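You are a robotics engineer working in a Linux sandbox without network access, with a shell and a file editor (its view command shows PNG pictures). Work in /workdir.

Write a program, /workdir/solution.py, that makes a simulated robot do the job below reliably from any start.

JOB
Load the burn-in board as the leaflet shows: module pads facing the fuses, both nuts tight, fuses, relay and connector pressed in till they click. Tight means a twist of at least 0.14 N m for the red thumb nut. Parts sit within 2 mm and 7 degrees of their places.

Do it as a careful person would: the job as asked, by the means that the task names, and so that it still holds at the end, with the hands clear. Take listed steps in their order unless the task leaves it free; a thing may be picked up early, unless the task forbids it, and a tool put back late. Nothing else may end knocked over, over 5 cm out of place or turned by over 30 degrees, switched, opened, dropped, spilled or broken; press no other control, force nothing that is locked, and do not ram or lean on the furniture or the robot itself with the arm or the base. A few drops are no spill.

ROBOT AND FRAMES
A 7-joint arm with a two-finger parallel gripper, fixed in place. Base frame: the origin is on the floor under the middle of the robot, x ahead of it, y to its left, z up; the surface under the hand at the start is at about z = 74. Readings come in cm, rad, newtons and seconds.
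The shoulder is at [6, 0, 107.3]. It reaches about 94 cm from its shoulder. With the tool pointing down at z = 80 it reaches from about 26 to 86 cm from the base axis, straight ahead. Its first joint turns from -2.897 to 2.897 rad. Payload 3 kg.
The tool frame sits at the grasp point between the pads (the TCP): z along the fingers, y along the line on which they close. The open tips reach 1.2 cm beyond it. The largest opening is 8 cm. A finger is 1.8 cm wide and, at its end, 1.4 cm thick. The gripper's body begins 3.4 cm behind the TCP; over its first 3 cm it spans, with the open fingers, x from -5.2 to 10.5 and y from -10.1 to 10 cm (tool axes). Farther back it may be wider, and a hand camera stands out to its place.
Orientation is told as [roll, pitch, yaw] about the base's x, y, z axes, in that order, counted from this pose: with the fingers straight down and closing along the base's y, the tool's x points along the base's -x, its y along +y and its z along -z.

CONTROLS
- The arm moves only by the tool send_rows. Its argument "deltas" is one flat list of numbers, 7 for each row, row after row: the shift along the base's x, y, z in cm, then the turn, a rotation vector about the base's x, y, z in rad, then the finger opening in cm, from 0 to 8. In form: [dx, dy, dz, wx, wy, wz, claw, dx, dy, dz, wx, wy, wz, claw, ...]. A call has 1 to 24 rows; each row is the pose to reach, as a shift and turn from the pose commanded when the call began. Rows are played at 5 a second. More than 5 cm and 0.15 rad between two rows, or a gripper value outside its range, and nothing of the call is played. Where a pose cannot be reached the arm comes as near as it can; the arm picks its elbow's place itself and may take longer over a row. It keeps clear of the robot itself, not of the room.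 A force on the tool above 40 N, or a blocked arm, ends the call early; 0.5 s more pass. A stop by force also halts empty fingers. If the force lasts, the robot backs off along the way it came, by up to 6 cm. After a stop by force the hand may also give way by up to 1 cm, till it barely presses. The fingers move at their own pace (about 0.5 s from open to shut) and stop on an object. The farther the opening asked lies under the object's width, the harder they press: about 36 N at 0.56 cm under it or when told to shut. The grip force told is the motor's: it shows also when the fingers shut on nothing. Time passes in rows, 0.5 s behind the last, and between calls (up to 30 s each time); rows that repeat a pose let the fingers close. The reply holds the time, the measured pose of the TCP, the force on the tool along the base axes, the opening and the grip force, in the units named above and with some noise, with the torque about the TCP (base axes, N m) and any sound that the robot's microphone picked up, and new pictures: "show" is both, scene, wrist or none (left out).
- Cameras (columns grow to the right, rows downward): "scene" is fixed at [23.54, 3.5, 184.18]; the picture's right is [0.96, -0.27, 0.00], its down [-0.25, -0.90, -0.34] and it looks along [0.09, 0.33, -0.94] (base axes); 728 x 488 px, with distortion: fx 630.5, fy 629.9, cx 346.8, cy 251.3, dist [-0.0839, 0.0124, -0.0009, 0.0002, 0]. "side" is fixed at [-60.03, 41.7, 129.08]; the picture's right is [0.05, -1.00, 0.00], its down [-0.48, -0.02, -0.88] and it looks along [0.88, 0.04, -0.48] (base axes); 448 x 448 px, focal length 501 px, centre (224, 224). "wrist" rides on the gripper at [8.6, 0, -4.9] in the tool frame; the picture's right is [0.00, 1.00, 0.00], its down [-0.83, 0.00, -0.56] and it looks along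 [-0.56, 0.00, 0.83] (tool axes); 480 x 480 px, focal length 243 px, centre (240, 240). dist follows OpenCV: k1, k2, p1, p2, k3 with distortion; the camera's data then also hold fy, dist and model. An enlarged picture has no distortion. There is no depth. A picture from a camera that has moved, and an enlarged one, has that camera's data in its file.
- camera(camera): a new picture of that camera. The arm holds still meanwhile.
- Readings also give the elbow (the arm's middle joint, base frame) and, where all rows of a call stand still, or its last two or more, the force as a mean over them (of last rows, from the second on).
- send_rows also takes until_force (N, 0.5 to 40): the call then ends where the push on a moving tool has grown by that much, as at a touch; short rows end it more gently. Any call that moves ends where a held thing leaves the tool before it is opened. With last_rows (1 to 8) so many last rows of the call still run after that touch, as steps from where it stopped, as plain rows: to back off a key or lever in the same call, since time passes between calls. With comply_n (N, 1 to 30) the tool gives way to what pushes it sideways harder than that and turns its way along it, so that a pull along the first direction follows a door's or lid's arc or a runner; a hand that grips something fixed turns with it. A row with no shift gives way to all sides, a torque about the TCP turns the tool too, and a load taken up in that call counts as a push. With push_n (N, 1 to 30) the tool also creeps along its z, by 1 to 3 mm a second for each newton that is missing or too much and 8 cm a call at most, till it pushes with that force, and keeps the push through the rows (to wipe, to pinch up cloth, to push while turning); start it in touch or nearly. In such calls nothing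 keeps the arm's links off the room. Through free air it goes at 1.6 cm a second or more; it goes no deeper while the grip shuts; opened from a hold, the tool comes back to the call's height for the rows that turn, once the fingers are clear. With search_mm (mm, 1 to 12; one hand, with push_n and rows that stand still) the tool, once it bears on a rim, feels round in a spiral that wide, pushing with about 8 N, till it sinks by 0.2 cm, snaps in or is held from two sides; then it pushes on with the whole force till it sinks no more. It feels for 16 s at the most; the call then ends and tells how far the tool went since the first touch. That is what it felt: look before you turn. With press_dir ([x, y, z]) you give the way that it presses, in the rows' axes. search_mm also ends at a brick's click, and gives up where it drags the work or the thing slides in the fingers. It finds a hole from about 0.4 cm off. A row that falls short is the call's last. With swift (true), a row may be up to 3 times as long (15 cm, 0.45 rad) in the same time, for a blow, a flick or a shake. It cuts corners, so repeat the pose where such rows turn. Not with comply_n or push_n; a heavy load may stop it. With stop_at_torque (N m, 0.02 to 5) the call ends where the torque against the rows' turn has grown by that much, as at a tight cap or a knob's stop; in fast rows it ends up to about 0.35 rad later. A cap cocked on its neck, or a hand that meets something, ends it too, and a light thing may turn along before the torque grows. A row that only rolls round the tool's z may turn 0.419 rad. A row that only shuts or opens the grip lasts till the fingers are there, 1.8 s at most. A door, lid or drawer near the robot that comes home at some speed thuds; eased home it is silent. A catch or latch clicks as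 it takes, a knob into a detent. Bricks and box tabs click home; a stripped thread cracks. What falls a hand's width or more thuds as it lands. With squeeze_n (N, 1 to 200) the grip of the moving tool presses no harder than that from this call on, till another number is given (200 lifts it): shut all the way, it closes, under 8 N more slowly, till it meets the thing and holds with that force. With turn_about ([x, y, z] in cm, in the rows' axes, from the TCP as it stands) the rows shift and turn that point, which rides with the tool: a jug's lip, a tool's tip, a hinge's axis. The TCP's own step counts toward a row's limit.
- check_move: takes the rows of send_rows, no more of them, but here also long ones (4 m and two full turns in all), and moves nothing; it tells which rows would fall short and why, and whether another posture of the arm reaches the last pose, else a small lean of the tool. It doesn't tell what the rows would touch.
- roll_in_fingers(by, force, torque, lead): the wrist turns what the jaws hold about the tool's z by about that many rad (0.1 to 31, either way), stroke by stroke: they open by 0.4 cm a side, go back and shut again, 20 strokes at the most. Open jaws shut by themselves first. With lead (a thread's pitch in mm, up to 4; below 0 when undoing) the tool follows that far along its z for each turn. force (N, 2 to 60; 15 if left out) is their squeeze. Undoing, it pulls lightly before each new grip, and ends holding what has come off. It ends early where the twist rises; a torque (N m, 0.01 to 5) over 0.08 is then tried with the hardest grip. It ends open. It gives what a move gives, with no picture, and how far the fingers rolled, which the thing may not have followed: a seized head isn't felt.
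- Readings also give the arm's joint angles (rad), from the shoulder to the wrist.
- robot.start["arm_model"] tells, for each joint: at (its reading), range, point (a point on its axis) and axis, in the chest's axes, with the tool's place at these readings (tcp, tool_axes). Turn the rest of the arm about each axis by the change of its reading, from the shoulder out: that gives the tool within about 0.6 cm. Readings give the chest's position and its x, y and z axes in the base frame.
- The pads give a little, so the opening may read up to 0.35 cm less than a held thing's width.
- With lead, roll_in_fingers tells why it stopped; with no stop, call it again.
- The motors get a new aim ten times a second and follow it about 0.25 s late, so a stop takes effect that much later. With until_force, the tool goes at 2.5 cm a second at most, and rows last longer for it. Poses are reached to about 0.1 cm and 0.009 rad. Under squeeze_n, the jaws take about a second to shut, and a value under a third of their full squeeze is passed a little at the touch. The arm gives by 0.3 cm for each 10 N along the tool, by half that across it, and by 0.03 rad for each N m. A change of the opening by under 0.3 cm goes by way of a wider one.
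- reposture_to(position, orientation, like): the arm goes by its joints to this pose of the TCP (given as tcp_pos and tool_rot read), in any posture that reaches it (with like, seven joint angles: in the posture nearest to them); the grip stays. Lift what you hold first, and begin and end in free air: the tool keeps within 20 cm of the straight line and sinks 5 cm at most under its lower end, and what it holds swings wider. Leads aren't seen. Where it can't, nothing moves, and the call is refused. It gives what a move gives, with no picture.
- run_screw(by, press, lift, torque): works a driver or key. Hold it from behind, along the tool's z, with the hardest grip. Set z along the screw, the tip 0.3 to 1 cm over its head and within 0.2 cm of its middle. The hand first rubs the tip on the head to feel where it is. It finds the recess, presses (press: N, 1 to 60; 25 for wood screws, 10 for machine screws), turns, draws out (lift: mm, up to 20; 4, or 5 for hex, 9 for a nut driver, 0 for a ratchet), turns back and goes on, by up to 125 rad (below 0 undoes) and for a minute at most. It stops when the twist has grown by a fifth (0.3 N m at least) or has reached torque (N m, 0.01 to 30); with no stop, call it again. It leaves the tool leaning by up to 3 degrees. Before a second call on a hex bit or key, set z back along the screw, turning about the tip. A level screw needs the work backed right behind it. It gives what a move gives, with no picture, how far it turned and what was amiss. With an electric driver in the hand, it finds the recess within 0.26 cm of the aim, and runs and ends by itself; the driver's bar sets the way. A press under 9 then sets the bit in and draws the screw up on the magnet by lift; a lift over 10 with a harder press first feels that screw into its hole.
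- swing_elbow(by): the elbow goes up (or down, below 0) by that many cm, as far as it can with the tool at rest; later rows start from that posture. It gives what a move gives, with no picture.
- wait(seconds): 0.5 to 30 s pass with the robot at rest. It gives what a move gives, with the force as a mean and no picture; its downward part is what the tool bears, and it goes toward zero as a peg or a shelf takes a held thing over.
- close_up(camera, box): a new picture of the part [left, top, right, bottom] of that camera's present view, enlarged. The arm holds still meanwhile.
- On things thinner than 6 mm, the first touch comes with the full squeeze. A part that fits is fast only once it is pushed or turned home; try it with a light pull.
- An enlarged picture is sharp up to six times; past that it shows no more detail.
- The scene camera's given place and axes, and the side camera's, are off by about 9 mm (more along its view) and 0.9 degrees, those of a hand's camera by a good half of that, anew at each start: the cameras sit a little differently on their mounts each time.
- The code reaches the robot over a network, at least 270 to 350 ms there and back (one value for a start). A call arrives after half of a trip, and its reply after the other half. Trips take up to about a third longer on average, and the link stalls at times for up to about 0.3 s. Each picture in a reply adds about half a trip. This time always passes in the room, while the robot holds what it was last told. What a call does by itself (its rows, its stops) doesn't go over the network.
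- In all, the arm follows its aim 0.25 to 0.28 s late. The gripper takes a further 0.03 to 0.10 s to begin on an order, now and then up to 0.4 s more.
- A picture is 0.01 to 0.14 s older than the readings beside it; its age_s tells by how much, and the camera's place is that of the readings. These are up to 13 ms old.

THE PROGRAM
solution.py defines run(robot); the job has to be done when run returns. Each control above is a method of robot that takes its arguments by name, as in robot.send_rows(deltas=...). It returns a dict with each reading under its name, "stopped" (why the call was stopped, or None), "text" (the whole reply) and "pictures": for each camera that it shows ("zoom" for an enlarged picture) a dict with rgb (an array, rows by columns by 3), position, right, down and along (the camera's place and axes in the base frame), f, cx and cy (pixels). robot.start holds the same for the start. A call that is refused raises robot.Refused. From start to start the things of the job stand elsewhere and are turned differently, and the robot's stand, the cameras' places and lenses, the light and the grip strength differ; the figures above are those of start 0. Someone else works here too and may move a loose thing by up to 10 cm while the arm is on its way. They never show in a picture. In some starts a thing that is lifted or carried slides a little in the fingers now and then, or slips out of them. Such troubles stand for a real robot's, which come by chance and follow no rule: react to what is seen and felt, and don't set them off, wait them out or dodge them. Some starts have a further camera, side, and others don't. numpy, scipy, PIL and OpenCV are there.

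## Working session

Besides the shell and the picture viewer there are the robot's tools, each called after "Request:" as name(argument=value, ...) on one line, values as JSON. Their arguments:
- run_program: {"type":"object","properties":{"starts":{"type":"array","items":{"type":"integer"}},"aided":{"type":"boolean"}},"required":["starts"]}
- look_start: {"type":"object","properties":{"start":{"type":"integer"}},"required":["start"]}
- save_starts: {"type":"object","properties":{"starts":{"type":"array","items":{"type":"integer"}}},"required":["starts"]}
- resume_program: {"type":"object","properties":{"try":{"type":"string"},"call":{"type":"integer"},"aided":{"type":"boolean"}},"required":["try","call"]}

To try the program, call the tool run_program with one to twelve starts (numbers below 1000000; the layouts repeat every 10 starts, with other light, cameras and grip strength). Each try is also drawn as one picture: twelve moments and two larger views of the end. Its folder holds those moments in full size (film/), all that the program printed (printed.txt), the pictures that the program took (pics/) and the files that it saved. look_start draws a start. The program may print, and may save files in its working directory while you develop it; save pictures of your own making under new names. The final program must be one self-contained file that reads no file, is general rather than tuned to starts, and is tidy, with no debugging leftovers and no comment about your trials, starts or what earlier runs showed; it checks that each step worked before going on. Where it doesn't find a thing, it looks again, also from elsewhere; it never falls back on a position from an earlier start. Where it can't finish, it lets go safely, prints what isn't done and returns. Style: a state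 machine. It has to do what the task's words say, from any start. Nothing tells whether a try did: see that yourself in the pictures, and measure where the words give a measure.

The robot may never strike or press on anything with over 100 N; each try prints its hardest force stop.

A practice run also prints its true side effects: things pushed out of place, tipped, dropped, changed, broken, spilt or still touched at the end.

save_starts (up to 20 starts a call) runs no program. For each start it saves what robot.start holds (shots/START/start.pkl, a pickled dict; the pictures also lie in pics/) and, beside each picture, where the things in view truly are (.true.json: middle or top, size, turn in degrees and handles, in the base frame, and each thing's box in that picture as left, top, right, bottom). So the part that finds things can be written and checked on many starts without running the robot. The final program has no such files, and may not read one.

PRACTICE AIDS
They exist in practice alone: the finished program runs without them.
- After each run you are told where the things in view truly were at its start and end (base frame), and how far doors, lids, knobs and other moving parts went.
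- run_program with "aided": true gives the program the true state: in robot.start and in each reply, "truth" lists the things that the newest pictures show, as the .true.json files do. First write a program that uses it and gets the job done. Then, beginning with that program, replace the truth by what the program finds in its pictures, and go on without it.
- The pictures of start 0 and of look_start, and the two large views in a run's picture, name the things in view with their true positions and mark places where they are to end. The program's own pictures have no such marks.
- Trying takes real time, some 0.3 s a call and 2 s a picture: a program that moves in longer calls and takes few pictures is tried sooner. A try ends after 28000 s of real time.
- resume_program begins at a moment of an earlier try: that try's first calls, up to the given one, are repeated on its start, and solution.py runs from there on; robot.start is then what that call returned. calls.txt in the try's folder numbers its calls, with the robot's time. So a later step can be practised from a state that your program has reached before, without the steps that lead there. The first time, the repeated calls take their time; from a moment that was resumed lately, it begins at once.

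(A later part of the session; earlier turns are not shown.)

View /workdir/pics/a.png

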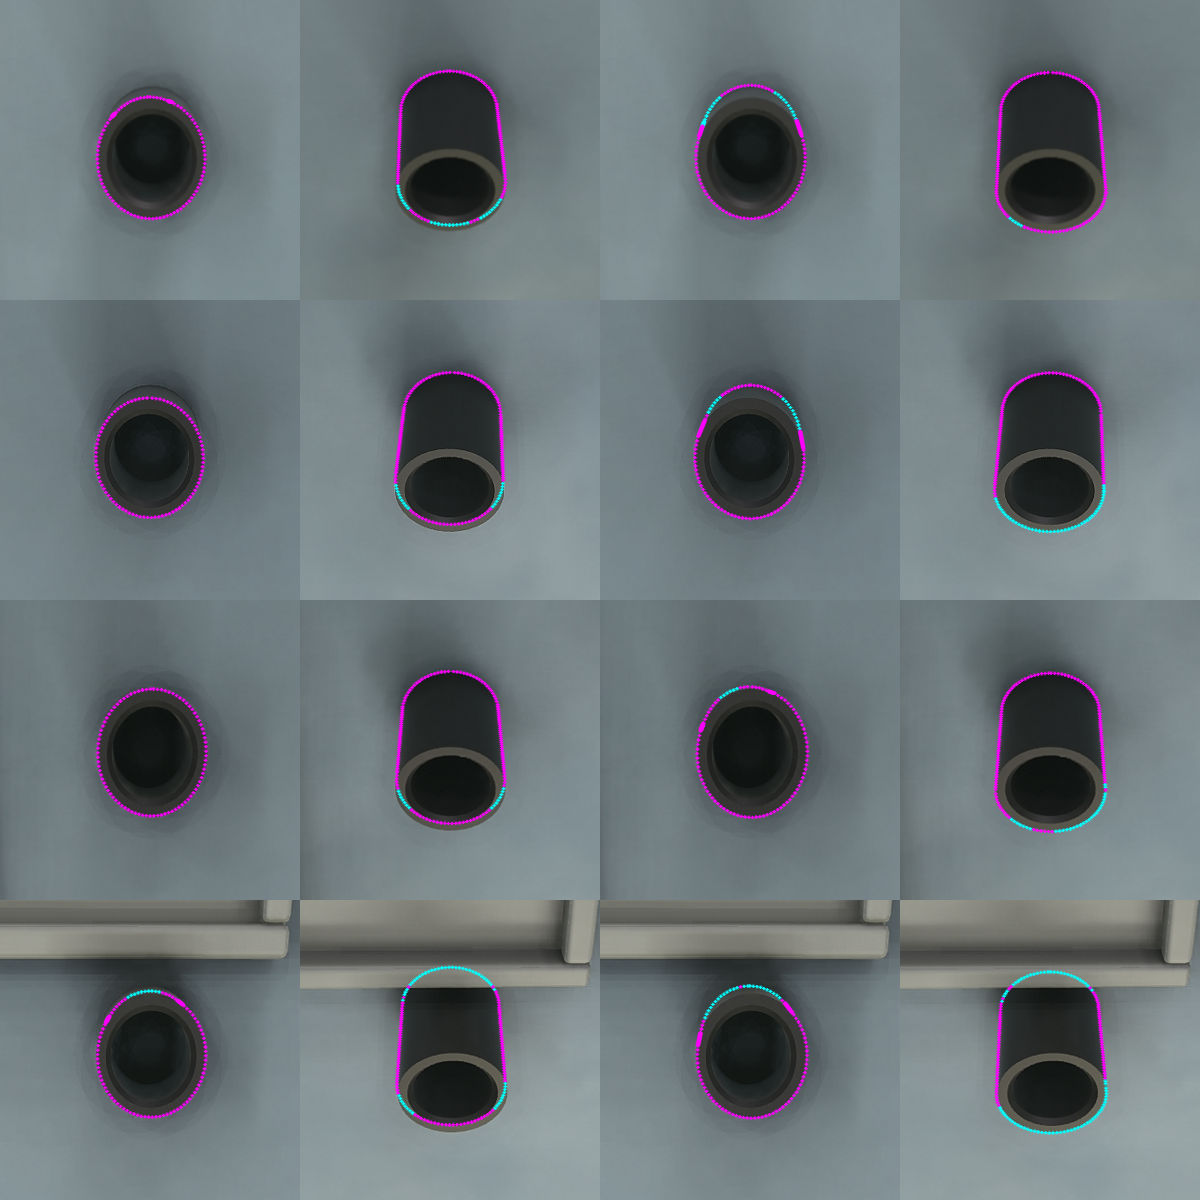

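```bash
cd /workdir && ls runs | tail -5 && wc -l src/* && cat src/50_job.py
```

```text
050_start135
050_start136
050_start137
050_start139
050_start628
   206 src/10_geometry.py
   246 src/20_models.py
   355 src/30_vision.py
   290 src/35_world.py
   231 src/40_arm.py
   281 src/45_plan.py
   662 src/50_job.py
  2271 total


# ----------------------------------------------------------------------------------------- job

# Stations for the hand camera: its place in the board's frame, and the hand's yaw, pitch and roll.
OVERVIEW = ((0, -13, 43), 0, 0.2, 0)
CALIBRATION = [((0, 0, 30), 0, 0.55, 0), ((-14, -3, 24), -1.4, 0, 0), ((-16, -14, 28), 0, 0, 0),
               ((0, -10, 26), 0, 0, -0.5), ((0, -9, 17), 0, 0, 0), ((0, -10, 26), 0, 0, 0.5),
               ((16, -14, 28), 0, 0, 0), ((14, -3, 24), 1.4, 0, 0)]
# Where a part is to lie in the tool's frame for the first and for the second of its close-ups.
CLOSE_UPS = [[(7, 0, 11), (4, 7, 11), (4, -7, 11)], [(0, 0, 6), (0, 0, 10)]]
PLATE_WEIGHT = 2.2
# How far a held part is likely to be off, along and about the tool's axes: as a rule, and after a swing.
HELD_SPREAD = np.array([0.08, 0.08, 0.06, 0.005, 0.025, 0.005])
SWUNG_SPREAD = np.array([0.2, 0.06, 0.2, 0.005, 0.15, 0.005])
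NUT_LEAD = 0.1 / (2 * np.pi)  # cm for each rad
NUT_GRIP, NUT_OPENING = 1.55, 3.0  # the TCP's height over a nut's foot, and the opening that clears the nut
STROKE_START = -3.4  # the last joint's angle before a stroke on a nut
QUICK_STROKE, SLOW_STROKE = (5.3, ROW_ROLL), (1.5, 0.07)  # the longest turn in one grip, and its turn a row
NUT_TOUCH = 20  # N, the squeeze with which the fingers meet a nut on its stud
NUT_STEP = 0.025  # rad between two readings of the twist
WIGGLE = 0.2  # rad
PRESS_FORCES = (12, 22, 30)
TRIES_A_STEP = 10


class Setback(Exception):
    """Something has not worked; the job goes on by freeing the hand and looking again."""


class Job:
    """The state machine: each state is a method that acts and returns the next state."""

    def __init__(self, robot):
        self.arm = Arm(robot)
        self.world = self.planner = None
        self.done = {}  # the parts that are set in, by the slot's name
        self.slot = self.part = self.move = self.seat = None
        self.held = None  # the pose, in the tool's frame, of the part in the hand
        self.taken_at = self.taken_width = None  # the tool's pose and opening when it closed on that part
        self.onward = None  # the state that follows the pick
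        self.tries = self.surveys = 0
        self.misses = 0  # the picks that have failed in a row

    def run(self, state):
        while state:
            try:
                state = state()
            except (Setback, self.arm.robot.Refused, ArithmeticError, LookupError, ValueError, cv2.error) as setback:
                print(f"{self.slot.name if self.slot else 'setting up'}: {setback}")
                self.tries += 1
                state = None if state == self.finish else self.recover if self.tries < 2 * TRIES_A_STEP else self.finish

    # ---- getting about

    def replan(self, but=None):
        self.planner = Planner(self.arm.kinematics, self.world.terrain(but))

    @property
    def holding(self):
        return self.held is not None and self.arm.width > 0.6 * self.taken_width

    def check(self, stopped):
        """Make sure that a move has run to its end, with the part still in the hand."""
        if self.held is not None and not self.holding:
            raise Setback("the part has slipped out of the fingers")
        if stopped:
            raise Setback(stopped.split(";")[0])

    def travel(self, goal):
        """Take the tool through free air to a pose."""
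        arm, joints = self.arm, self.planner.joints(goal)
        if joints is None:
            raise Setback("out of reach")
        cargo = () if self.held is None else self.held @ self.part.kind.points
        for _ in range(3):
            self.mend_posture()
            start, end = arm.waypoint(arm.aim, arm.joints), arm.waypoint(goal, joints)
            self.check(arm.through(self.planner.route(start, end, cargo)))
            if np.abs(arm.pose.step_to(goal) * (1, 1, 1, 15, 15, 15)).max() < 1.2:
                return
        raise Setback("the arm fell short")

    def mend_posture(self):
        """Undo a drift of the elbow to one side or a flip of the wrist; by the joints only high over the table."""
        arm = self.arm
        if arm.joints[1] > 0.35 and abs(arm.joints[2]) > 0.6:
            self.check(arm.call("swing_elbow", by=20)["stopped"])
        if abs(arm.joints[2]) > 0.9 or abs(arm.joints[4]) > 2:
            self.check(arm.rear(max(10 - self.planner.headroom(arm.pose, 8), 0)))
            self.check(arm.reposture([arm.pose, *self.planner.havens(arm.pose)]))

    def view_from(self, point, poses):
        pose = self.planner.vantage(point, poses)
        if pose is None:
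            raise Setback("no place to look from")
        if self.held is None:
            self.arm.opening = 8.0
        self.travel(pose)

    def come_down(self, goal, height):
        """Line the open fingers up at a height over a pose, and lower them to it by feel."""
        arm, above = self.arm, goal.raised(height)
        self.check(arm.line(above, 1.0))
        arm.settle(above, 0.08)
        if not arm.shift(goal.pos[2] + 0.3 - arm.pose.pos[2], 0.5, until_force=4):
            arm.shift(goal.pos[2] - arm.pose.pos[2] - 0.05, 0.2, until_force=3)
        if arm.pose.pos[2] - goal.pos[2] > 0.25:
            raise Setback("the fingers came down on something")

    def go_to_station(self, eye, yaw, pitch, roll, subject=(0, 0, 0)):
        board = self.world.board
        rot = tool_rotation(heading(board.rot[:, 1]) + yaw) @ turn((roll, pitch, 0))
        self.view_from(board @ subject, [Pose(board @ eye - rot @ CAMERA.pos, rot)])

    # ---- states: finding things

    def find_board(self):
        """Find the board roughly, in the scene picture or else by looking round from the hand."""
        score, board = spot_board(View(self.arm.robot.camera(camera="scene")["pictures"]["scene"]))
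        guesses = [board] if score > 0.2 else []
        guesses += [flat_pose(6 + 50 * np.cos(azimuth), 50 * np.sin(azimuth), TABLE_GUESS + 8, azimuth - np.pi / 2)
                    for azimuth in (0, 0.8, -0.8, 1.6, -1.6)]
        for guess in guesses:
            self.world = World(guess)
            self.replan()
            self.go_to_station(*OVERVIEW)
            view = self.arm.look()
            score, board = spot_board(view)
            if score > 0.3:
                self.world = World(board)
                self.arm.gain = self.arm.gain * white_balance(view, board)
                return self.calibrate
        raise Setback("the board is not in sight")

    def calibrate(self):
        """Work out how the hand camera sits, from views of the board."""
        self.replan()
        views = []
        for station in CALIBRATION:
            self.go_to_station(*station)
            views.append(self.arm.look(self.world.board.pos, 16))
        result = calibrate(views, self.world.board)
        if result is None:
            raise Setback("the camera could not be calibrated")
        self.arm.mount, self.world = result[0], World(result[1])
        return self.survey

    def survey(self):
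        """Look over the whole table, each time from other places, and find all that is loose."""
        world, arm, round_ = self.world, self.arm, self.surveys
        self.surveys += 1
        self.replan()
        self.go_to_station(*OVERVIEW)
        views = [arm.look()]
        if not world.find_board(views[0]):
            raise Setback("the board is not where it was")
        if self.done:
            views.append(arm.look(world.board.pos, 15))
            world.drop_absent(views[-1])
            self.done = {name: part for name, part in self.done.items() if part in world.parts}
        for x in (-28, 28):
            aside = (0, 9, -9)[round_ % 3]
            self.go_to_station((x + aside, -7, 45 - abs(aside)), aside * 0.04, 0.25, 0, (x, 0, 0))
            views.append(arm.look())
            views += [arm.look(world.board @ (x + dx, y, -1), 18) for dx in (-14, 14) for y in (-12, 13)]
        if not world.find_fixtures(views) and round_ < 2 and not self.done:
            raise Setback("a tray or the leaflet is not in sight")
        world.parts = [part for part in world.parts if part.installed]
        world.find_parts(views)
        world.find_clutter(views)
        return self.choose

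    def look_nearby(self):
        """Look for a part round the place where it was last seen."""
        world, lost = self.world, self.part
        place = world.ground.floor(lost.middle)
        world.parts = [part for part in world.parts if part is not lost]
        self.replan()
        rot = tool_rotation(self.arm.kinematics.azimuth(place))
        self.view_from(place, [Pose(place - rot @ (0, 0, 28), rot)])
        world.find_parts([self.arm.look(), self.arm.look(place, 14)])
        if world.missing(lost.kind):
            return self.survey
        nearest = min(world.loose(lost.kind), key=lambda part: np.linalg.norm(part.middle - place), default=lost)
        nearest.troubles = max(nearest.troubles, lost.troubles)
        return self.choose

    # ---- states: one part after the other

    def target(self):
        """The pose that the part is to have in its slot."""
        seat = self.world.board @ self.slot.pose
        if self.slot.kind is HOOD:
            module = self.done[self.slot.name.replace("hood", "module")]
            seat = Pose(np.r_[(module.pose @ (LENS, 0, 2))[:2], seat.pos[2]], seat.rot)
        return seat

    def plan(self, part, staging):
        """The best move for a part into the slot, or else, if allowed, to a better place."""
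        self.replan(but=part)
        kind, facing = part.kind, self.arm.aim.rot[:, 0]
        if self.planner.astride(kind, part.pose):
            # It may have to be twisted loose, so the wrist is to be in the middle of its range.
            facing = 8 * tool_rotation(self.arm.kinematics.azimuth(part.middle) + TWIST_MIDDLE)[:, 0]
        targets = [(self.target() @ same, 0) for same in kind.symmetries]
        move, self.onward = self.planner.plan(kind, kind.holds, part.pose, targets, facing, kind.max_lean), self.carry
        if not move and kind in FUSES.values():
            move, self.onward = self.planner.pinching(kind, part.pose, self.target()), self.swing_upright
        if not move and staging:
            move, self.onward = self.planner.staging(kind, part.pose, facing), self.lay_down
        return move

    def choose(self):
        """Take the leaflet's next step, and the part that is easiest to get for it."""
        slot = next((slot for slot in STEPS if slot.name not in self.done), None)
        self.part = self.seat = None
        if slot is not self.slot:
            self.slot, self.tries, self.arm.snapped = slot, 0, False
        if slot is None or self.tries >= TRIES_A_STEP:
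            return self.finish
        if isinstance(slot, Twist):
            return self.reach_nut
        choices = []
        parts = self.world.loose(slot.kind)
        for part in [part for part in parts if self.world.on_board(part) and part.troubles < 3] or parts:
            move = self.plan(part, staging=False)
            choices.append(((move.cost if move else 10) + 3 * part.troubles, len(choices), part, move))
            if choices[-1][0] < 0.5:
                break
        if not choices:
            self.tries += 1
            return self.suspect_slot
        self.part, self.move = min(choices)[2:]
        return self.inspect

    def inspect(self):
        """Place the part exactly from two close-ups, and plan its move."""
        part, arm = self.part, self.arm
        yaw = lean_and_yaw((part.pose @ self.move.grasp).rot)[1] if self.move else arm.kinematics.azimuth(part.middle)
        rot, radius = tool_rotation(yaw), part.kind.shape.radius
        self.replan()
        views = []
        for offsets in CLOSE_UPS:
            self.view_from(part.middle, [Pose(part.middle - rot @ (at + EZ * (radius - 1.5)), rot) for at in offsets])
            views.append(arm.look(part.middle, radius + 2))
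        if not self.world.locate(part, views):
            self.world.refuted.append(part)
            raise Setback("the part is not where it was seen")
        self.move = self.plan(part, staging=True)
        if not self.move or self.misses >= 2:
            return self.nudge
        self.seat = None if self.onward == self.lay_down else self.world.board.inv @ self.move.target
        return self.pick

    def nudge(self):
        """Push a part that the fingers cannot get hold of toward the open, or drag it there by its top."""
        arm, part, self.misses = self.arm, self.part, 0
        stroke = None if part.kind is PLATE else self.planner.nudging(part.kind, part.pose)
        if not stroke:
            raise Setback("no room to take the part")
        start, end = stroke
        self.replan()
        arm.opening = 0
        self.travel(start.raised(4))
        self.come_down(start, 2.5)
        on_top = (start @ (EZ * TIP))[2] > (part.pose @ part.kind.points)[:, 2].max() - 0.1
        if on_top:
            arm.bear_down(3)
        arm.line(arm.aim.shifted(end.pos - start.pos), 0.4, until_force=7 if on_top else 3)
        part.pose = part.pose.shifted((arm.pose.pos - start.pos) * (1, 1, 0))
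        back = arm.aim.shifted(0.3 * unit(start.pos - end.pos))
        self.check(arm.play([back.raised(height) for height in (0, 1, 4)]))
        self.tries += 1
        return self.look_nearby

    def pick(self):
        """Come down round the part, close on it and lift it."""
        arm, part, hold = self.arm, self.part, self.move.hold
        goal = part.pose @ self.move.grasp
        height = (part.pose @ part.kind.points)[:, 2].max() + 0.8 - (goal @ finger_points(hold.width))[:, 2].min()
        self.misses += 1
        self.replan()
        arm.opening = hold.width + PLAY
        self.travel(goal.raised(height + 1.5))
        self.come_down(goal, height)
        self.replan(but=part)
        self.close_on_part()
        self.check(arm.shift(2.0, 0.7))
        self.misses = 0
        return self.work_loose if self.overloaded() else self.onward

    def close_on_part(self):
        """Shut the fingers, which draws the part to their middle."""
        arm, hold = self.arm, self.move.hold
        arm.grip(0, squeeze_n=hold.squeeze)
        if not -hold.give < arm.width - hold.width < 0.25:
            raise Setback(f"the fingers closed to {arm.width:.2f} cm, not on the part")
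        self.taken_at, self.taken_width = arm.pose, arm.width
        held = arm.pose.inv @ self.part.pose
        held = held.swung(align(held.rot @ hold.axis, EY * np.sign(held.rot[1] @ hold.axis)), held @ hold.centre)
        self.held = held.shifted(-EY * (held @ hold.centre)[1])

    def overloaded(self):
        """Whether more than the part hangs on the fingers."""
< truncated lines 320-357 >
...de) for slide in (0, 0.3, 0.6, 0.9)]
        view = arm.look(arm.pose @ self.held @ part.kind.shape.middle, max(part.kind.shape.radius + 1, 5.5))
        part.pose = view.tool @ self.held
        if not self.world.locate_in_hand(part, view, [view.tool @ guess for guess in guesses], spread):
            raise Setback("the part does not sit well in the fingers")
        self.held = view.tool.inv @ part.pose
        return view

    def set_down(self, goal):
        """Lower the held part till it touches, about at a pose of the tool, and let it go."""
        arm = self.arm
        if not arm.line(arm.aim.nudged(arm.pose.step_to(goal.raised(0.5))), 0.5, until_force=3):
            arm.settle(goal.raised(0.5), 0.15)
            arm.shift(-1.5, 0.1, until_force=2)
        self.let_go()

    def let_go(self):
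        arm = self.arm
        self.part.pose, self.held = arm.pose @ self.held, None
        arm.grip(self.move.hold.width + PLAY)
        self.check(arm.play([arm.aim.raised(height) for height in (0.4, 0.9, 1.5, 3, 5.5)]))

    def swing_upright(self):
        """Hook the fuse's blade under the plate's edge, and draw it round that till it points down."""
        arm, world = self.arm, self.world
        rot = tool_rotation(heading(world.board.rot[:, 1]))

        def station(y, z):
            return Pose(world.board @ (PLATE_EDGE + (0, y, z)) - rot @ (self.held @ PIVOT), rot)

        self.travel(station(*SWING[0]).raised(1.5))
        if not world.track_board(self.look_in_hand()):
            raise Setback("the board is not where it was")
        arm.play([arm.aim.nudged(arm.pose.step_to(station(*SWING[0])))], squeeze_n=LIGHT_PINCH)
        blocked = any(arm.line(station(y, z), 0.3, until_force=8) for y, z in SWING[1:])
        arm.play([arm.aim] * 2, squeeze_n=FULL_SQUEEZE)
        self.check(blocked and "the fuse has caught on the plate")
        self.held = self.held.swung(align(self.held.rot[:, 2], -EZ), self.held @ PIVOT).shifted(SWING_SLIP)
        self.check(arm.line(station(-3, 1.8)))
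        self.look_in_hand([self.held.swung(turn(EY * lag * DEG), self.held @ PIVOT).shifted(EZ * slide)
                           for lag in range(-45, 16, 10) for slide in (0, 0.2)], SWUNG_SPREAD)
        if angle_between(self.held.rot[:, 2], -EZ) > 26 * DEG:
            raise Setback("the fuse has not come upright")
        return self.carry

    def carry(self):
        """Bring the part over its slot, and see how it sits in the hand and where the board is."""
        self.travel(self.seated.raised(self.slot.depth + 3))
        self.check(self.arm.shift(-1.5, 0.5, until_force=5))
        if self.world.track_board(self.look_in_hand()):
            return self.insert
        self.tries += 1
        return self.follow_board if self.tries < TRIES_A_STEP else self.put_back

    def follow_board(self):
        """Find the board again, with or without a part in the hand."""
        self.replan(but=self.part)
        self.go_to_station(*OVERVIEW)
        if not self.world.find_board(self.arm.look()):
            raise Setback("the board is not in sight")
        self.replan(but=self.part)
        return self.choose if self.held is None else self.carry

    @property
    def seated(self):
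        """The tool's pose with the held part in its slot."""
        return self.world.board @ self.seat @ self.held.inv

    @property
    def leeway(self):
        """How far to one side of its seat a part may sit; a hood goes along with its module in the socket."""
        return 0.4 if self.slot.kind is HOOD else 0.25

    @property
    def entered(self):
        return self.arm.snapped or self.arm.pose.pos[2] - self.seated.pos[2] < self.slot.entered

    def insert(self):
        """Lower the part into its slot, feeling for the mouth if it does not go straight in."""
        arm, slot, seated = self.arm, self.slot, self.seated
        mouth = seated.raised(slot.depth + 0.3)
        self.check(arm.line(arm.aim.nudged(arm.pose.step_to(mouth)), 0.5, until_force=5))
        arm.settle(mouth, 0.08 if slot.kind.round else 0.05, tries=3)
        arm.shift(seated.pos[2] - 0.2 - arm.pose.pos[2], 0.2, until_force=5)
        self.check(None)
        # A straight push comes first, since feeling about would cock a part that is in the mouth already.
        for options in ({}, {"search_mm": 4}):
            if not self.entered:
                arm.bear_down(9, **options)
        if not self.entered:
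            raise Setback("the part does not go in")
        if slot.kind is NUT:
            return self.start_nut
        if slot.clicks:
            return self.press
        self.let_go()
        return self.verify

    def start_nut(self):
        """Leave the nut standing on its stud, with the open fingers round it."""
        arm, nut = self.arm, self.part
        nut.pose, self.held = arm.pose @ self.held, None
        arm.grip(NUT_OPENING)
        self.check(arm.line(Pose(nut.pose.pos + EZ * NUT_GRIP, tool_rotation(lean_and_yaw(arm.aim.rot)[1])), 0.5))
        self.look_at_nut(nut)
        return self.check_nut

    def check_nut(self):
        """A nut comes to stand on the start of its thread; upside down it slides on to the plate."""
        nut = self.part
        if self.gap(nut) > 0.85:
            raise Setback("the nut has not gone onto its stud")
        if self.gap(nut) > 0.25:
            return self.accept
        print(f"{self.slot.name}: it is upside down and has to be turned over")
        nut.pose = nut.pose @ NUT.flip
        self.check(self.arm.shift(3, 1.5))
        self.tries += 1
        return self.choose

    def look_at_nut(self, nut):
        """See how far a nut stands over the plate, looking from the front of the board."""
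        arm, world = self.arm, self.world
        yaw = nearest_turn(heading(world.board.rot[:, 1]), arm.kinematics.azimuth(nut.middle))
        swing = yaw - arm.waypoint(arm.aim, arm.joints).yaw
        if abs(swing) > 0.6 or arm.opening < NUT_OPENING:
            self.check(arm.roll(swing, NUT_OPENING))
        view = arm.look(nut.middle, 5.5)
        world.track_board(view)
        seat = min((world.board @ (x, y, PLATE_TOP) for x, y in STUDS), key=lambda seat: np.linalg.norm(seat - nut.middle))
        start = Pose(np.r_[seat[:2], max(nut.pose.pos[2], seat[2])], world.board.rot)
        pose, share = world.fit_on_axis(nut, view, start)
        if share < 0.3:
            raise Setback("the nut is not seen on its stud")
        nut.pose = Pose(np.r_[seat[:2], pose.pos[2]], start.rot)

    def reach_nut(self):
        """Put the open fingers round a nut on its stud, unless they are there."""
        arm, nut = self.arm, self.done[self.slot.nut]
        if np.linalg.norm(arm.pose.pos - nut.pose.pos - EZ * NUT_GRIP) > 0.5:
            rot = tool_rotation(heading(self.world.board.rot[:, 1]))
            arm.opening = NUT_OPENING
            self.replan()
            self.travel(Pose(nut.pose.pos + EZ * (NUT_GRIP + 2.5), rot))
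            self.look_at_nut(nut)
            self.come_down(Pose(nut.pose.pos + EZ * NUT_GRIP, rot), 1.5)
        return self.run_down

    def stroke(self, nut, angle, pace, torque):
        """Take a new grip on a nut and turn it; tells whether the twist has risen to the torque."""
        arm = self.arm
        self.check(arm.roll(min(arm.joints[6] - STROKE_START, angle + 0.3), NUT_OPENING))
        astray = nut.pose.pos + EZ * (NUT_GRIP - NUT_LEAD * angle) - arm.pose.pos
        self.check(arm.roll(0, 0, shift=0.7 * astray, squeeze_n=NUT_TOUCH))
        stopped = arm.roll(-angle, 0, pace=pace, stop_at_torque=torque, squeeze_n=FULL_SQUEEZE)
        if stopped and "torque" in stopped:
            return True
        self.check(stopped)
        nut.pose = nut.pose.raised(-NUT_LEAD * angle)
        return False

    def gap(self, nut):
        return (self.world.board.inv @ nut.pose.pos)[2] - PLATE_TOP

    def run_down(self):
        """Spin the nut down its stud, by as many turns as it stands over the plate."""
        nut, (longest, pace), bears = self.done[self.slot.nut], QUICK_STROKE, False
        for _ in range(4):
            if self.gap(nut) < (0.2 if bears else 0.06):
                return self.tighten if self.slot.torque else self.leave_nut
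            angle = self.gap(nut) / NUT_LEAD
            strokes = int(np.ceil(angle / longest))
            bears = any(self.stroke(nut, angle / strokes, pace, 0.12) for _ in range(strokes))
            self.look_at_nut(nut)
        raise Setback("the nut does not run down")

    def tighten(self):
        """Turn the nut on, slowly, till the twist has risen to the step's torque and stays there."""
        nut, torque = self.done[self.slot.nut], self.slot.torque
        if not any(self.stroke(nut, *SLOW_STROKE, torque) and self.draw_up(torque) for _ in range(10)):
            raise Setback("the nut does not come tight")
        self.look_at_nut(nut)
        if self.gap(nut) > 0.2:
            raise Setback("the nut has stuck over the plate")
        return self.leave_nut

    def draw_up(self, torque):
        """Turn a gripped nut by small steps; tells whether the twist, read at rest, reaches the torque."""
        for _ in range(15):
            self.check(self.arm.play([self.arm.aim.nudged(-NUT_STEP * FREE[5])]))
            if self.arm.twist >= torque:
                print(f"{self.slot.name}: {self.arm.twist:.2f} N m")
                return True
        return False

    def leave_nut(self):
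        self.arm.opening = NUT_OPENING
        self.check(self.arm.play([self.arm.aim.raised(height) for height in (0, 1.2, 3.5)]))
        self.done[self.slot.name] = self.done[self.slot.nut]
        return self.choose

    def press_till_snap(self, home):
        """Push down, harder and harder, till the part is heard to snap in or the tool sinks past a pose."""
        arm = self.arm
        for force in PRESS_FORCES:
            if not arm.snapped and arm.pose.pos[2] > home.pos[2] - 0.2:
                arm.bear_down(force)
        arm.bear_down(1)

    def press(self):
        """Press the held part home."""
        self.press_till_snap(self.seated)
        self.let_go()
        return self.verify if self.arm.snapped else self.look_at_slot

    def press_on_top(self):
        """Press a part that stands in its holder home with the shut fingers, which cannot cock it."""
        arm, seat = self.arm, self.world.board @ self.seat
        top = (seat @ self.part.kind.points)[:, 2].max()
        touch = Pose(np.r_[seat.pos[:2], top + TIP], tool_rotation(heading(self.world.board.rot[:, 1])))
        arm.grip(0)
        self.check(arm.line(touch.raised(1.5), 1.5))
        arm.settle(touch.raised(1.5), 0.08)
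        arm.shift(-1.7, 0.3, until_force=5)
        self.press_till_snap(touch)
        self.check(arm.shift(5, 1.5))
        arm.grip(NUT_OPENING)
        return self.verify

    def verify(self):
        """See that the part sits in its slot; one that has not been heard to snap in has to sit right down."""
        world, part = self.world, self.part
        view = self.arm.look(part.middle, max(part.kind.shape.radius + 1, 5.5))
        world.track_board(view)
        seat = world.board @ self.seat
        part.pose, share = fit([view], part.kind.shape, seat, SLIDING, others=world.things(but=part))
        leeway = self.leeway if not self.slot.clicks else 0.5 if self.arm.snapped else 0.07
        if share < 0.35 or part.kind.difference(seat, part.pose)[0] > leeway:
            raise Setback("the part does not sit in its place")
        return self.accept

    def accept(self):
        self.world.install(self.part)
        self.done[self.slot.name] = self.part
        print(f"{self.slot.name}: {'clicked home' if self.slot.clicks and self.arm.snapped else 'in place'}")
        return self.choose

    # ---- states: clearing up

    def recover(self):
        """Draw the hand up, put back what it still holds, and look again."""
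        arm = self.arm
        if self.holding and self.tries < TRIES_A_STEP + 3 and not arm.shift(2.5, 0.3, until_force=6):
            return self.put_back
        self.free_hand()
        if self.slot is None:
            return self.survey if self.surveys else self.find_board
        if self.part is None:
            return self.follow_board
        self.part.troubles += 1
        if self.seat and self.part.troubles < 5 and np.linalg.norm(self.part.pose.pos - self.world.board @ self.seat.pos) < 6:
            return self.look_at_slot
        return self.look_nearby if self.part.troubles % 3 else self.survey

    def suspect_slot(self):
        """Suppose, with a part missing or the way in blocked, that one has dropped into the slot."""
        self.part = Part(self.slot.kind, self.target())
        self.seat = self.world.board.inv @ self.part.pose
        return self.look_at_slot

    def look_at_slot(self):
        """See whether a part that has left the fingers has gone into the slot."""
        world, part, slot = self.world, self.part, self.slot
        seat, rot = world.board @ self.seat, tool_rotation(heading(world.board.rot[:, 1]))
        self.replan()
        self.view_from(seat.pos, [Pose(seat.pos + EZ * (part.kind.shape.radius / 2 + up), rot) for up in (8, 10, 13)])
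        view = self.arm.look(seat @ part.kind.shape.middle, max(part.kind.shape.radius + 1, 5.5))
        world.track_board(view)
        seat = world.board @ self.seat
        pose, share = world.fit_on_axis(part, view, seat.raised(slot.entered / 2))
        aside, over = np.linalg.norm((pose.pos - seat.pos)[:2]), pose.pos[2] - seat.pos[2]
        if share < 0.4 or aside > self.leeway or not -0.35 < over < slot.entered:
            self.seat = None
            return self.look_nearby
        part.pose = pose
        world.admit(part)
        if slot.kind is NUT:
            return self.check_nut
        return self.press_on_top if slot.clicks else self.verify

    def free_hand(self):
        arm = self.arm
        if self.held is not None:
            self.part.pose, self.held = arm.pose @ self.held, None
        if arm.opening < arm.width + 0.1 and arm.width > 0.2:
            arm.grip(arm.width + PLAY)
        arm.shift(4, 0.8, until_force=10)

    def put_back(self):
        """Put the part back where it was taken from."""
        over_slot = self.seat and np.linalg.norm((self.arm.pose.pos - self.seated.pos)[:2]) < 1
        self.travel(self.taken_at.raised(3))
        self.set_down(self.taken_at)
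        self.part.troubles += 1
        return self.suspect_slot if over_slot else self.look_nearby

    def finish(self):
        """Tell what is not done, and draw the hand away."""
        for slot in STEPS:
            if slot.name not in self.done:
                print(f"not done: {slot.name}")
        if self.holding:
            self.arm.shift(-15, 0.5, until_force=4)
        self.free_hand()
        self.arm.shift(6, 2, until_force=10)


def run(robot):
    job = Job(robot)
    job.run(job.find_board)
```

```bash
cd /workdir && cat dev/build.py && cat dev/hook.py && cat dev/x_post2.py && cat dev/x_drop2.py
```

```text
"""build.py [dev] [stop=EXPR] [resume=RUN:CALL] [extra.py ...]"""
import sys,glob,pickle,zlib,base64
s=''.join(open(f).read().strip('\n')+'\n\n\n' for f in sorted(glob.glob('/workdir/src/*.py'))).rstrip()+'\n'
if sys.argv[1:]: s+='\n\n'+open('/workdir/dev/hook.py').read()
for f in sys.argv[1:]:
    if f.startswith('stop='): s+=f'\ndef STOP(job,name): return {f[5:]}\n'
    elif f.startswith('resume='):
        r,c=f[7:].split(':')[:2]; d=glob.glob(f'/workdir/runs/{r}*')[0]; L=[e for e in pickle.load(open(d+'/states.pkl','rb')) if e[0]=='state' and e[1]==int(c)]
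        e=([e for e in L if e[3]==f[7:].split(':')[-1]] or L)[0]; print(d,e[3])
        s+=f'\nRESUME=({e[1]},{e[3]!r},{base64.b64encode(zlib.compress(e[4]))!r})\n'
    elif f!='dev': s+='\n\n'+open(f).read()
compile(s,'solution.py','exec'); open('/workdir/solution.py','w').write(s)
import pickle,time,io,base64,traceback,builtins,zlib
_G={id(o):(n,) for n,o in list(globals().items()) if isinstance(o,(Shape,Kind))}
for _i,_k in enumerate(KINDS):
    _G[id(_k)]=('K',_i); _G[id(_k.shape)]=('KS',_i)
    for _j,_h in enumerate(_k.holds): _G[id(_h)]=('H',_i,_j)
for _i,_s in enumerate(STEPS): _G[id(_s)]=('S',_i)
def _back(t):
    return KINDS[t[1]] if t[0]=='K' else KINDS[t[1]].shape if t[0]=='KS' else KINDS[t[1]].holds[t[2]] if t[0]=='H' else STEPS[t[1]] if t[0]=='S' else globals()[t[0]]
class _P(pickle.Pickler):
    def persistent_id(s,o):
        if isinstance(o,type) and globals().get(o.__name__) is o: return (o.__name__,)
        if isinstance(o,(Terrain,Planner)) or o is _S.get('robot',0): return ('_NONE',)
        return _G.get(id(o))
    def reducer_override(s,o):
        if isinstance(o,tuple) and hasattr(o,'_fields'): return type(o),tuple(o)
        if type(o).__name__ in('Pose','Part','World','Arm','Job','Kinematics','Shape','Move','Hold') and not isinstance(o,type):
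            d=dict(o.__dict__)
            if isinstance(o,Arm): d['reading']={k:v for k,v in d['reading'].items() if k not in('pictures','arm_model')}
            return object.__new__,(type(o),),d
        return NotImplemented
class _U(pickle.Unpickler):
    def persistent_load(s,t): return _back(t)
_NONE=None; _S={'n':0,'pics':0,'bad':0}; _LOG=[]; _ST=[]
def _dumps(o):
    b=io.BytesIO(); _P(b,4).dump(o); return b.getvalue()
def _loads(b): return _U(io.BytesIO(b)).load()
def log(*a): _LOG.append(' '.join(str(x) for x in a))
def print(*a): log('   >',*a); builtins.print(*[str(x)[-300:] for x in a])
class _Robot:
    def __init__(s,r): s._r=r; s.start=r.start; s.Refused=r.Refused
    def __getattr__(s,name):
        def f(**k):
            job=_S.get('job'); opts={a:(np.round(b,2).tolist() if not isinstance(b,str) else b) for a,b in k.items() if a not in('deltas','box','camera')}
            try: r=getattr(s._r,name)(**k)
            except s._r.Refused as e:
                log('   REFUSED',name,opts,e); raise
            _S['n']+=1
            if name in('camera','close_up'):
                _S['pics']+=1; _ST.append(('pic',_S['n'],_S['pics'],_S.get('state'),_dumps(job))); log(f"   {_S['n']} pic {_S['pics']}")
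            elif 'tcp_pos' in r and job:
                B=job.world.board if job.world else Pose(); d=np.reshape(k.get('deltas',[0]*7),(-1,7))
                extra={a:b for a,b in r.items() if a not in('stopped','clock','tcp_pos','tool_rot','ft_force','ft_torque','width','finger_force','joint angles','elbow','chest position','chest axes','text','pictures','mean force','truth') and not a.startswith(('joints allow','stopped in','stops so far'))}
                log(f"   {_S['n']} t{r['clock']:.0f}",name if name!='send_rows' else f"r{len(d)} {(d[-1,:3]@B.rot).round(2).tolist()}"+(f' yaw {d[-1,5]:.1f}' if abs(d[-1,5])>.2 else ''),opts or '','->',('err '+str(((r['tcp_pos']+job.arm.bias-job.seated.pos)@B.rot).round(2).tolist()) if _S['state'] in('insert','press') and job.held is not None else (B.inv@(r['tcp_pos']+job.arm.bias)).round(2).tolist()),'F',(np.array(r.get('mean force',r['ft_force']))@B.rot).round(1).tolist(),'w',r['width'],*(('Tz',r['ft_torque'][2],'q7',r['joint angles'][6]) if _S['state'] in('run_down','tighten','reach_nut') else ('T',r['ft_torque']) if _S['state']=='work_loose' else ()),*(('Q',np.round(r['joint angles'],1).tolist()) if name in('swing_elbow','reposture_to') or abs(r['joint angles'][2])>.75 else ()),(r['stopped'] or '').replace('the force on the tool changed by as much as was asked','TOUCH')[:150].split('; the commanded')[0],extra or '')
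            return r
        return f
def _wrap(name):
    f=getattr(Job,name)
    def g(self):
        _S['state']=name; _S['shares']=[]; _ST.append(('state',_S['n'],_S['pics'],name,_dumps(self))); t=time.process_time()
        log(f"== {name} @{_S['n']} {self.slot.name if self.slot else ''} w{time.time()-_S['t0']:.0f}")
        if STOP(self,name): return None
        try: return f(self)
        except Exception as e:
            if not isinstance(e,Setback): log(traceback.format_exc())
            log('   SETBACK',e); _S['bad']+=1; k=self.slot.name if self.slot else ''; _S[k]=_S.get(k,0)+1; raise
        finally:
            B=self.world.board if self.world else Pose(); p=self.part
            if p and name in('inspect','verify'): p.snap=''
            if name in('inspect','verify','carry','lay_down','swing_upright') and p: log('   part',(B.inv@p.middle).round(2).tolist(),'tilt',round(tilt(p.pose.rot)/DEG,1),'share',round(getattr(p,'share',0),2),getattr(p,'snap',''),*(('board',round(getattr(self.world,'share',0),2),((B.pos-self.world.table.pos)@B.rot)[:2].round(2)) if name!='inspect' else ()))
            if name=='inspect' and self.move:
                m=self.move; log('   move',self.onward.__name__,'cost',round(m.cost,2),'lean',[round(angle_between((q@m.grasp).rot[:,2],-EZ)/DEG) for q in (p.pose,m.target)],'area',round(m.hold.cover(m.grasp)*m.hold.area,2),'tool',(B.inv@p.pose@m.grasp).pos.round(2).tolist(),(B.inv@m.target@m.grasp).pos.round(2).tolist())
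            if name=='survey': log('   missing',[k.name for k in KINDS if self.world.missing(k)],'mount',Pose().step_to(self.arm.mount).round(4),'board',B.pos.round(2),round(heading(B.rot[:,0])/DEG,2),'bias',self.arm.bias.round(3))
            if time.process_time()-t>4: log('   cpu',round(time.process_time()-t,1))
    g.__name__=name; setattr(Job,name,g)
def GIVEUP(job,name,each=2,early=4,total=9):
    k=job.slot.name if job.slot else ''
    if name=='choose' and (getattr(job.slot,'clicks',0) or k in('hood 6','module 6')) and _S.get(k,0)>=each: job.done.setdefault(k,None); k=='module 6' and job.done.setdefault('hood 6',None)
    return _S.get(k,0)>=early or _S['bad']>=total
def STOP(job,name): return False
RESUME=None
def PREP(job): pass
_STATES='find_board calibrate survey look_nearby choose inspect pick work_loose lay_down swing_upright carry follow_board insert start_nut reach_nut run_down tighten leave_nut press press_on_top verify recover put_back review look_at_slot finish nudge check_nut suspect_slot'.split()
def run(robot):
    for n in _STATES:
        if hasattr(Job,n): _wrap(n)
    rob=_S['robot']=_Robot(robot); t0=_S['t0']=time.time()
    if RESUME:
        _S['n'],name,b=RESUME; job=_loads(zlib.decompress(base64.b64decode(b))); job.arm.robot=rob
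        if job.world and 'table' not in job.world.__dict__: job.world.table=job.world.board.raised(-BOARD_HEIGHT)
        if job.world: job.world.ground=job.world.lay_ground(); job.replan(job.part if job.held is not None else None)
        state=getattr(job,name)
    else: job=Job(rob); state=job.find_board
    _S['job']=job
    try:
        state=PREP(job) or state; job.run(state)
    except Exception: log(traceback.format_exc()); print(traceback.format_exc()[-1200:])
    print('real',round(time.time()-t0),'sim',job.arm.reading['clock'],'calls',_S['n'],'pics',_S['pics'],'done',len(job.done))
    open('log.txt','w').write('\n'.join(_LOG)+'\n'); pickle.dump(_ST,open('states.pkl','wb'))
_fit,_many=fit,fit_from_many
def fit(views,shape,*a,**k):
    r=_fit(views,shape,*a,**k); j=_S.get('job')
    if j and j.world and shape in(BOARD,COVERED_BOARD): j.world.share=r[1]
    elif j and j.part and shape is j.part.kind.shape: _S['shares'].append(r[1]); j.part.share=max(_S['shares'])
    return r
_S['shares']=[]
_lih,_lan=World.locate_in_hand,Job.look_at_nut
def _a(s,part,view,*a):
    old=part.pose; _S['shares']=[]; r=_lih(s,part,view,*a); ax=view.tool.rot.T
    part.snap=f"{(ax@(part.middle-old@part.kind.shape.middle)).round(2)} {(ax@old.step_to(part.pose)[3:]).round(3)}"; return r
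def _b(s,nut): _lan(s,nut); log('   gap',round(s.gap(nut),3))
World.locate_in_hand,Job.look_at_nut=_a,_b
CASES={53: [([49.06, 25.89, 80.08], [2.2314, -1.0243, 1.1866]), ([45.58, -30.85, 78.25], [-0.6618, 2.4728, 0.2028])], 39: [([48.58, 29.96, 83.3], [-1.8566, 1.4286, 1.0072]), ([-2.05, 51.7, 78.27], [-2.6393, -1.0938, -0.707])]}

def stress(job):
    arm=job.arm; job.replan(); P=job.planner; B=job.world.board
    a,g=[Pose(p,turn(np.array(r))) for p,r in CASES[min(CASES,key=lambda x:abs(x-B.pos[0]))]]
    for mode in (False,True):
      for up,dy in ((1.5,0),(1.5,.15),(3,-.15)):
        UPRIGHT[0]=True; _S['state']='stress'; log('== case',mode,up,dy)
        try:
            job.go_to_station(*OVERVIEW); arm.opening=3; job.travel(a.raised(up+3).nudged(FREE[5]*dy)); job.travel(a.raised(up).nudged(FREE[5]*dy)); log('   start',arm.joints.round(1).tolist())
            UPRIGHT[0]=mode; job.travel(g.raised(up).nudged(FREE[5]*dy)); log('   end',arm.joints.round(1).tolist())
            job.travel(Pose(g.pos+EZ*10,tool_rotation(arm.kinematics.azimuth(g.pos)))); log('   after',arm.joints.round(1).tolist())
        except Setback as e: log('   SETBACK',e,arm.joints.round(1).tolist())
def STOP(job,name):
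    if name=='choose': stress(job); return True
def print(*a): log('   >',*a)
_through=Arm.through
def PREP(job):
    r=_S['rng']=np.random.default_rng(int(job.arm.reading['pictures']['wrist']['rgb'].sum())%100000)
    _S['drop']=DROPS(r); _S['low']=[d for d in _S['drop'] if r.random()<.6]; _S['drop']=[d for d in _S['drop'] if d not in _S['low']]; log('LOW',_S['low']); _S['flip']=r.random()<FLIP; log('DROPS',_S['drop'],_S['flip'])
FLIP=.35
def DROPS(r):
    return [f"module {r.integers(3,7)}",f"hood {r.integers(2,7)}",f"nut {r.integers(1,3)}",r.choice(["purple","orange","red"])+" fuse",str(r.choice(["relay","connector"]))]
def through(self,waypoints):
    j=_S['job']
    if _S['state'] in('carry','swing_upright') and j.slot.name in _S['drop'] and j.held is not None:
        rows=rows_through(waypoints); B=j.world.board
        moving=[i for i,p in enumerate(rows) if i==0 or np.linalg.norm(p.pos-rows[i-1].pos)>.1]
        over=[i for i in moving if (np.abs((B.inv@rows[i].pos)[:2])<(13.5,8.7)).all()]
        if _S['rng'].random()<.4: over=moving
        if over:
            _S['drop'].remove(j.slot.name); k=int(_S['rng'].choice(over)); a=max(k-5,0)
            if a: self.play(rows[:a])
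            rows=rows+[rows[-1]]*3; seq=rows[a:k+2]+[rows[k+1]]*3; w=self.width+.9
            log('DROP at',(B.inv@rows[k].pos).round(1))
            d=[float(x) for i,p in enumerate(seq) for x in(*self.aim.step_to(p),w if i+a in(k,k+1) else 0)]
            self.call('send_rows',deltas=d); return 'injected slip'
    return _through(self,waypoints)
Arm.through=through
_insert,_las=Job.insert,Job.look_at_slot
def insert(self):
    if self.slot.name in _S['low']:
        _S['low'].remove(self.slot.name); arm=self.arm; h=_S['rng'].uniform(.3,1.4)
        arm.line(arm.aim.nudged(arm.pose.step_to(self.seated.raised(self.slot.depth+h))),.5,until_force=5)
        _S['blind']=_S['rng'].random()<.6; log('DROP low',round(h,2),'blind',_S['blind']); w=arm.width+.9
        arm.call('send_rows',deltas=[0,0,0,0,0,0,w]*2+[0,0,1.5,0,0,0,w,0,0,3,0,0,0,w,0,0,3,0,0,0,0,0,0,3,0,0,0,0]); self.check('injected slip')
    return _insert(self)
def look_at_slot(self):
    if _S.get('blind'):
        _S['blind']=False; self.seat=None; return self.look_nearby
    return _las(self)
Job.insert,Job.look_at_slot=insert,look_at_slot
def STOP(job,name):
    if name=='inspect' and job.slot.name=='nut 1' and _S['flip']:
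        _S['flip']=False; job.part.pose=job.part.pose@NUT.flip; job.move=None; log('FLIP injected')
    return GIVEUP(job,name,each=7,early=9,total=25)
def print(*a):
    log('   >',*a)
    if str(a[0]).startswith(('real','not done','Trace')) and _S.setdefault('said',0)<2 or a[0]=='real': _S['said']=_S.get('said',0)+1; builtins.print(*a)
```

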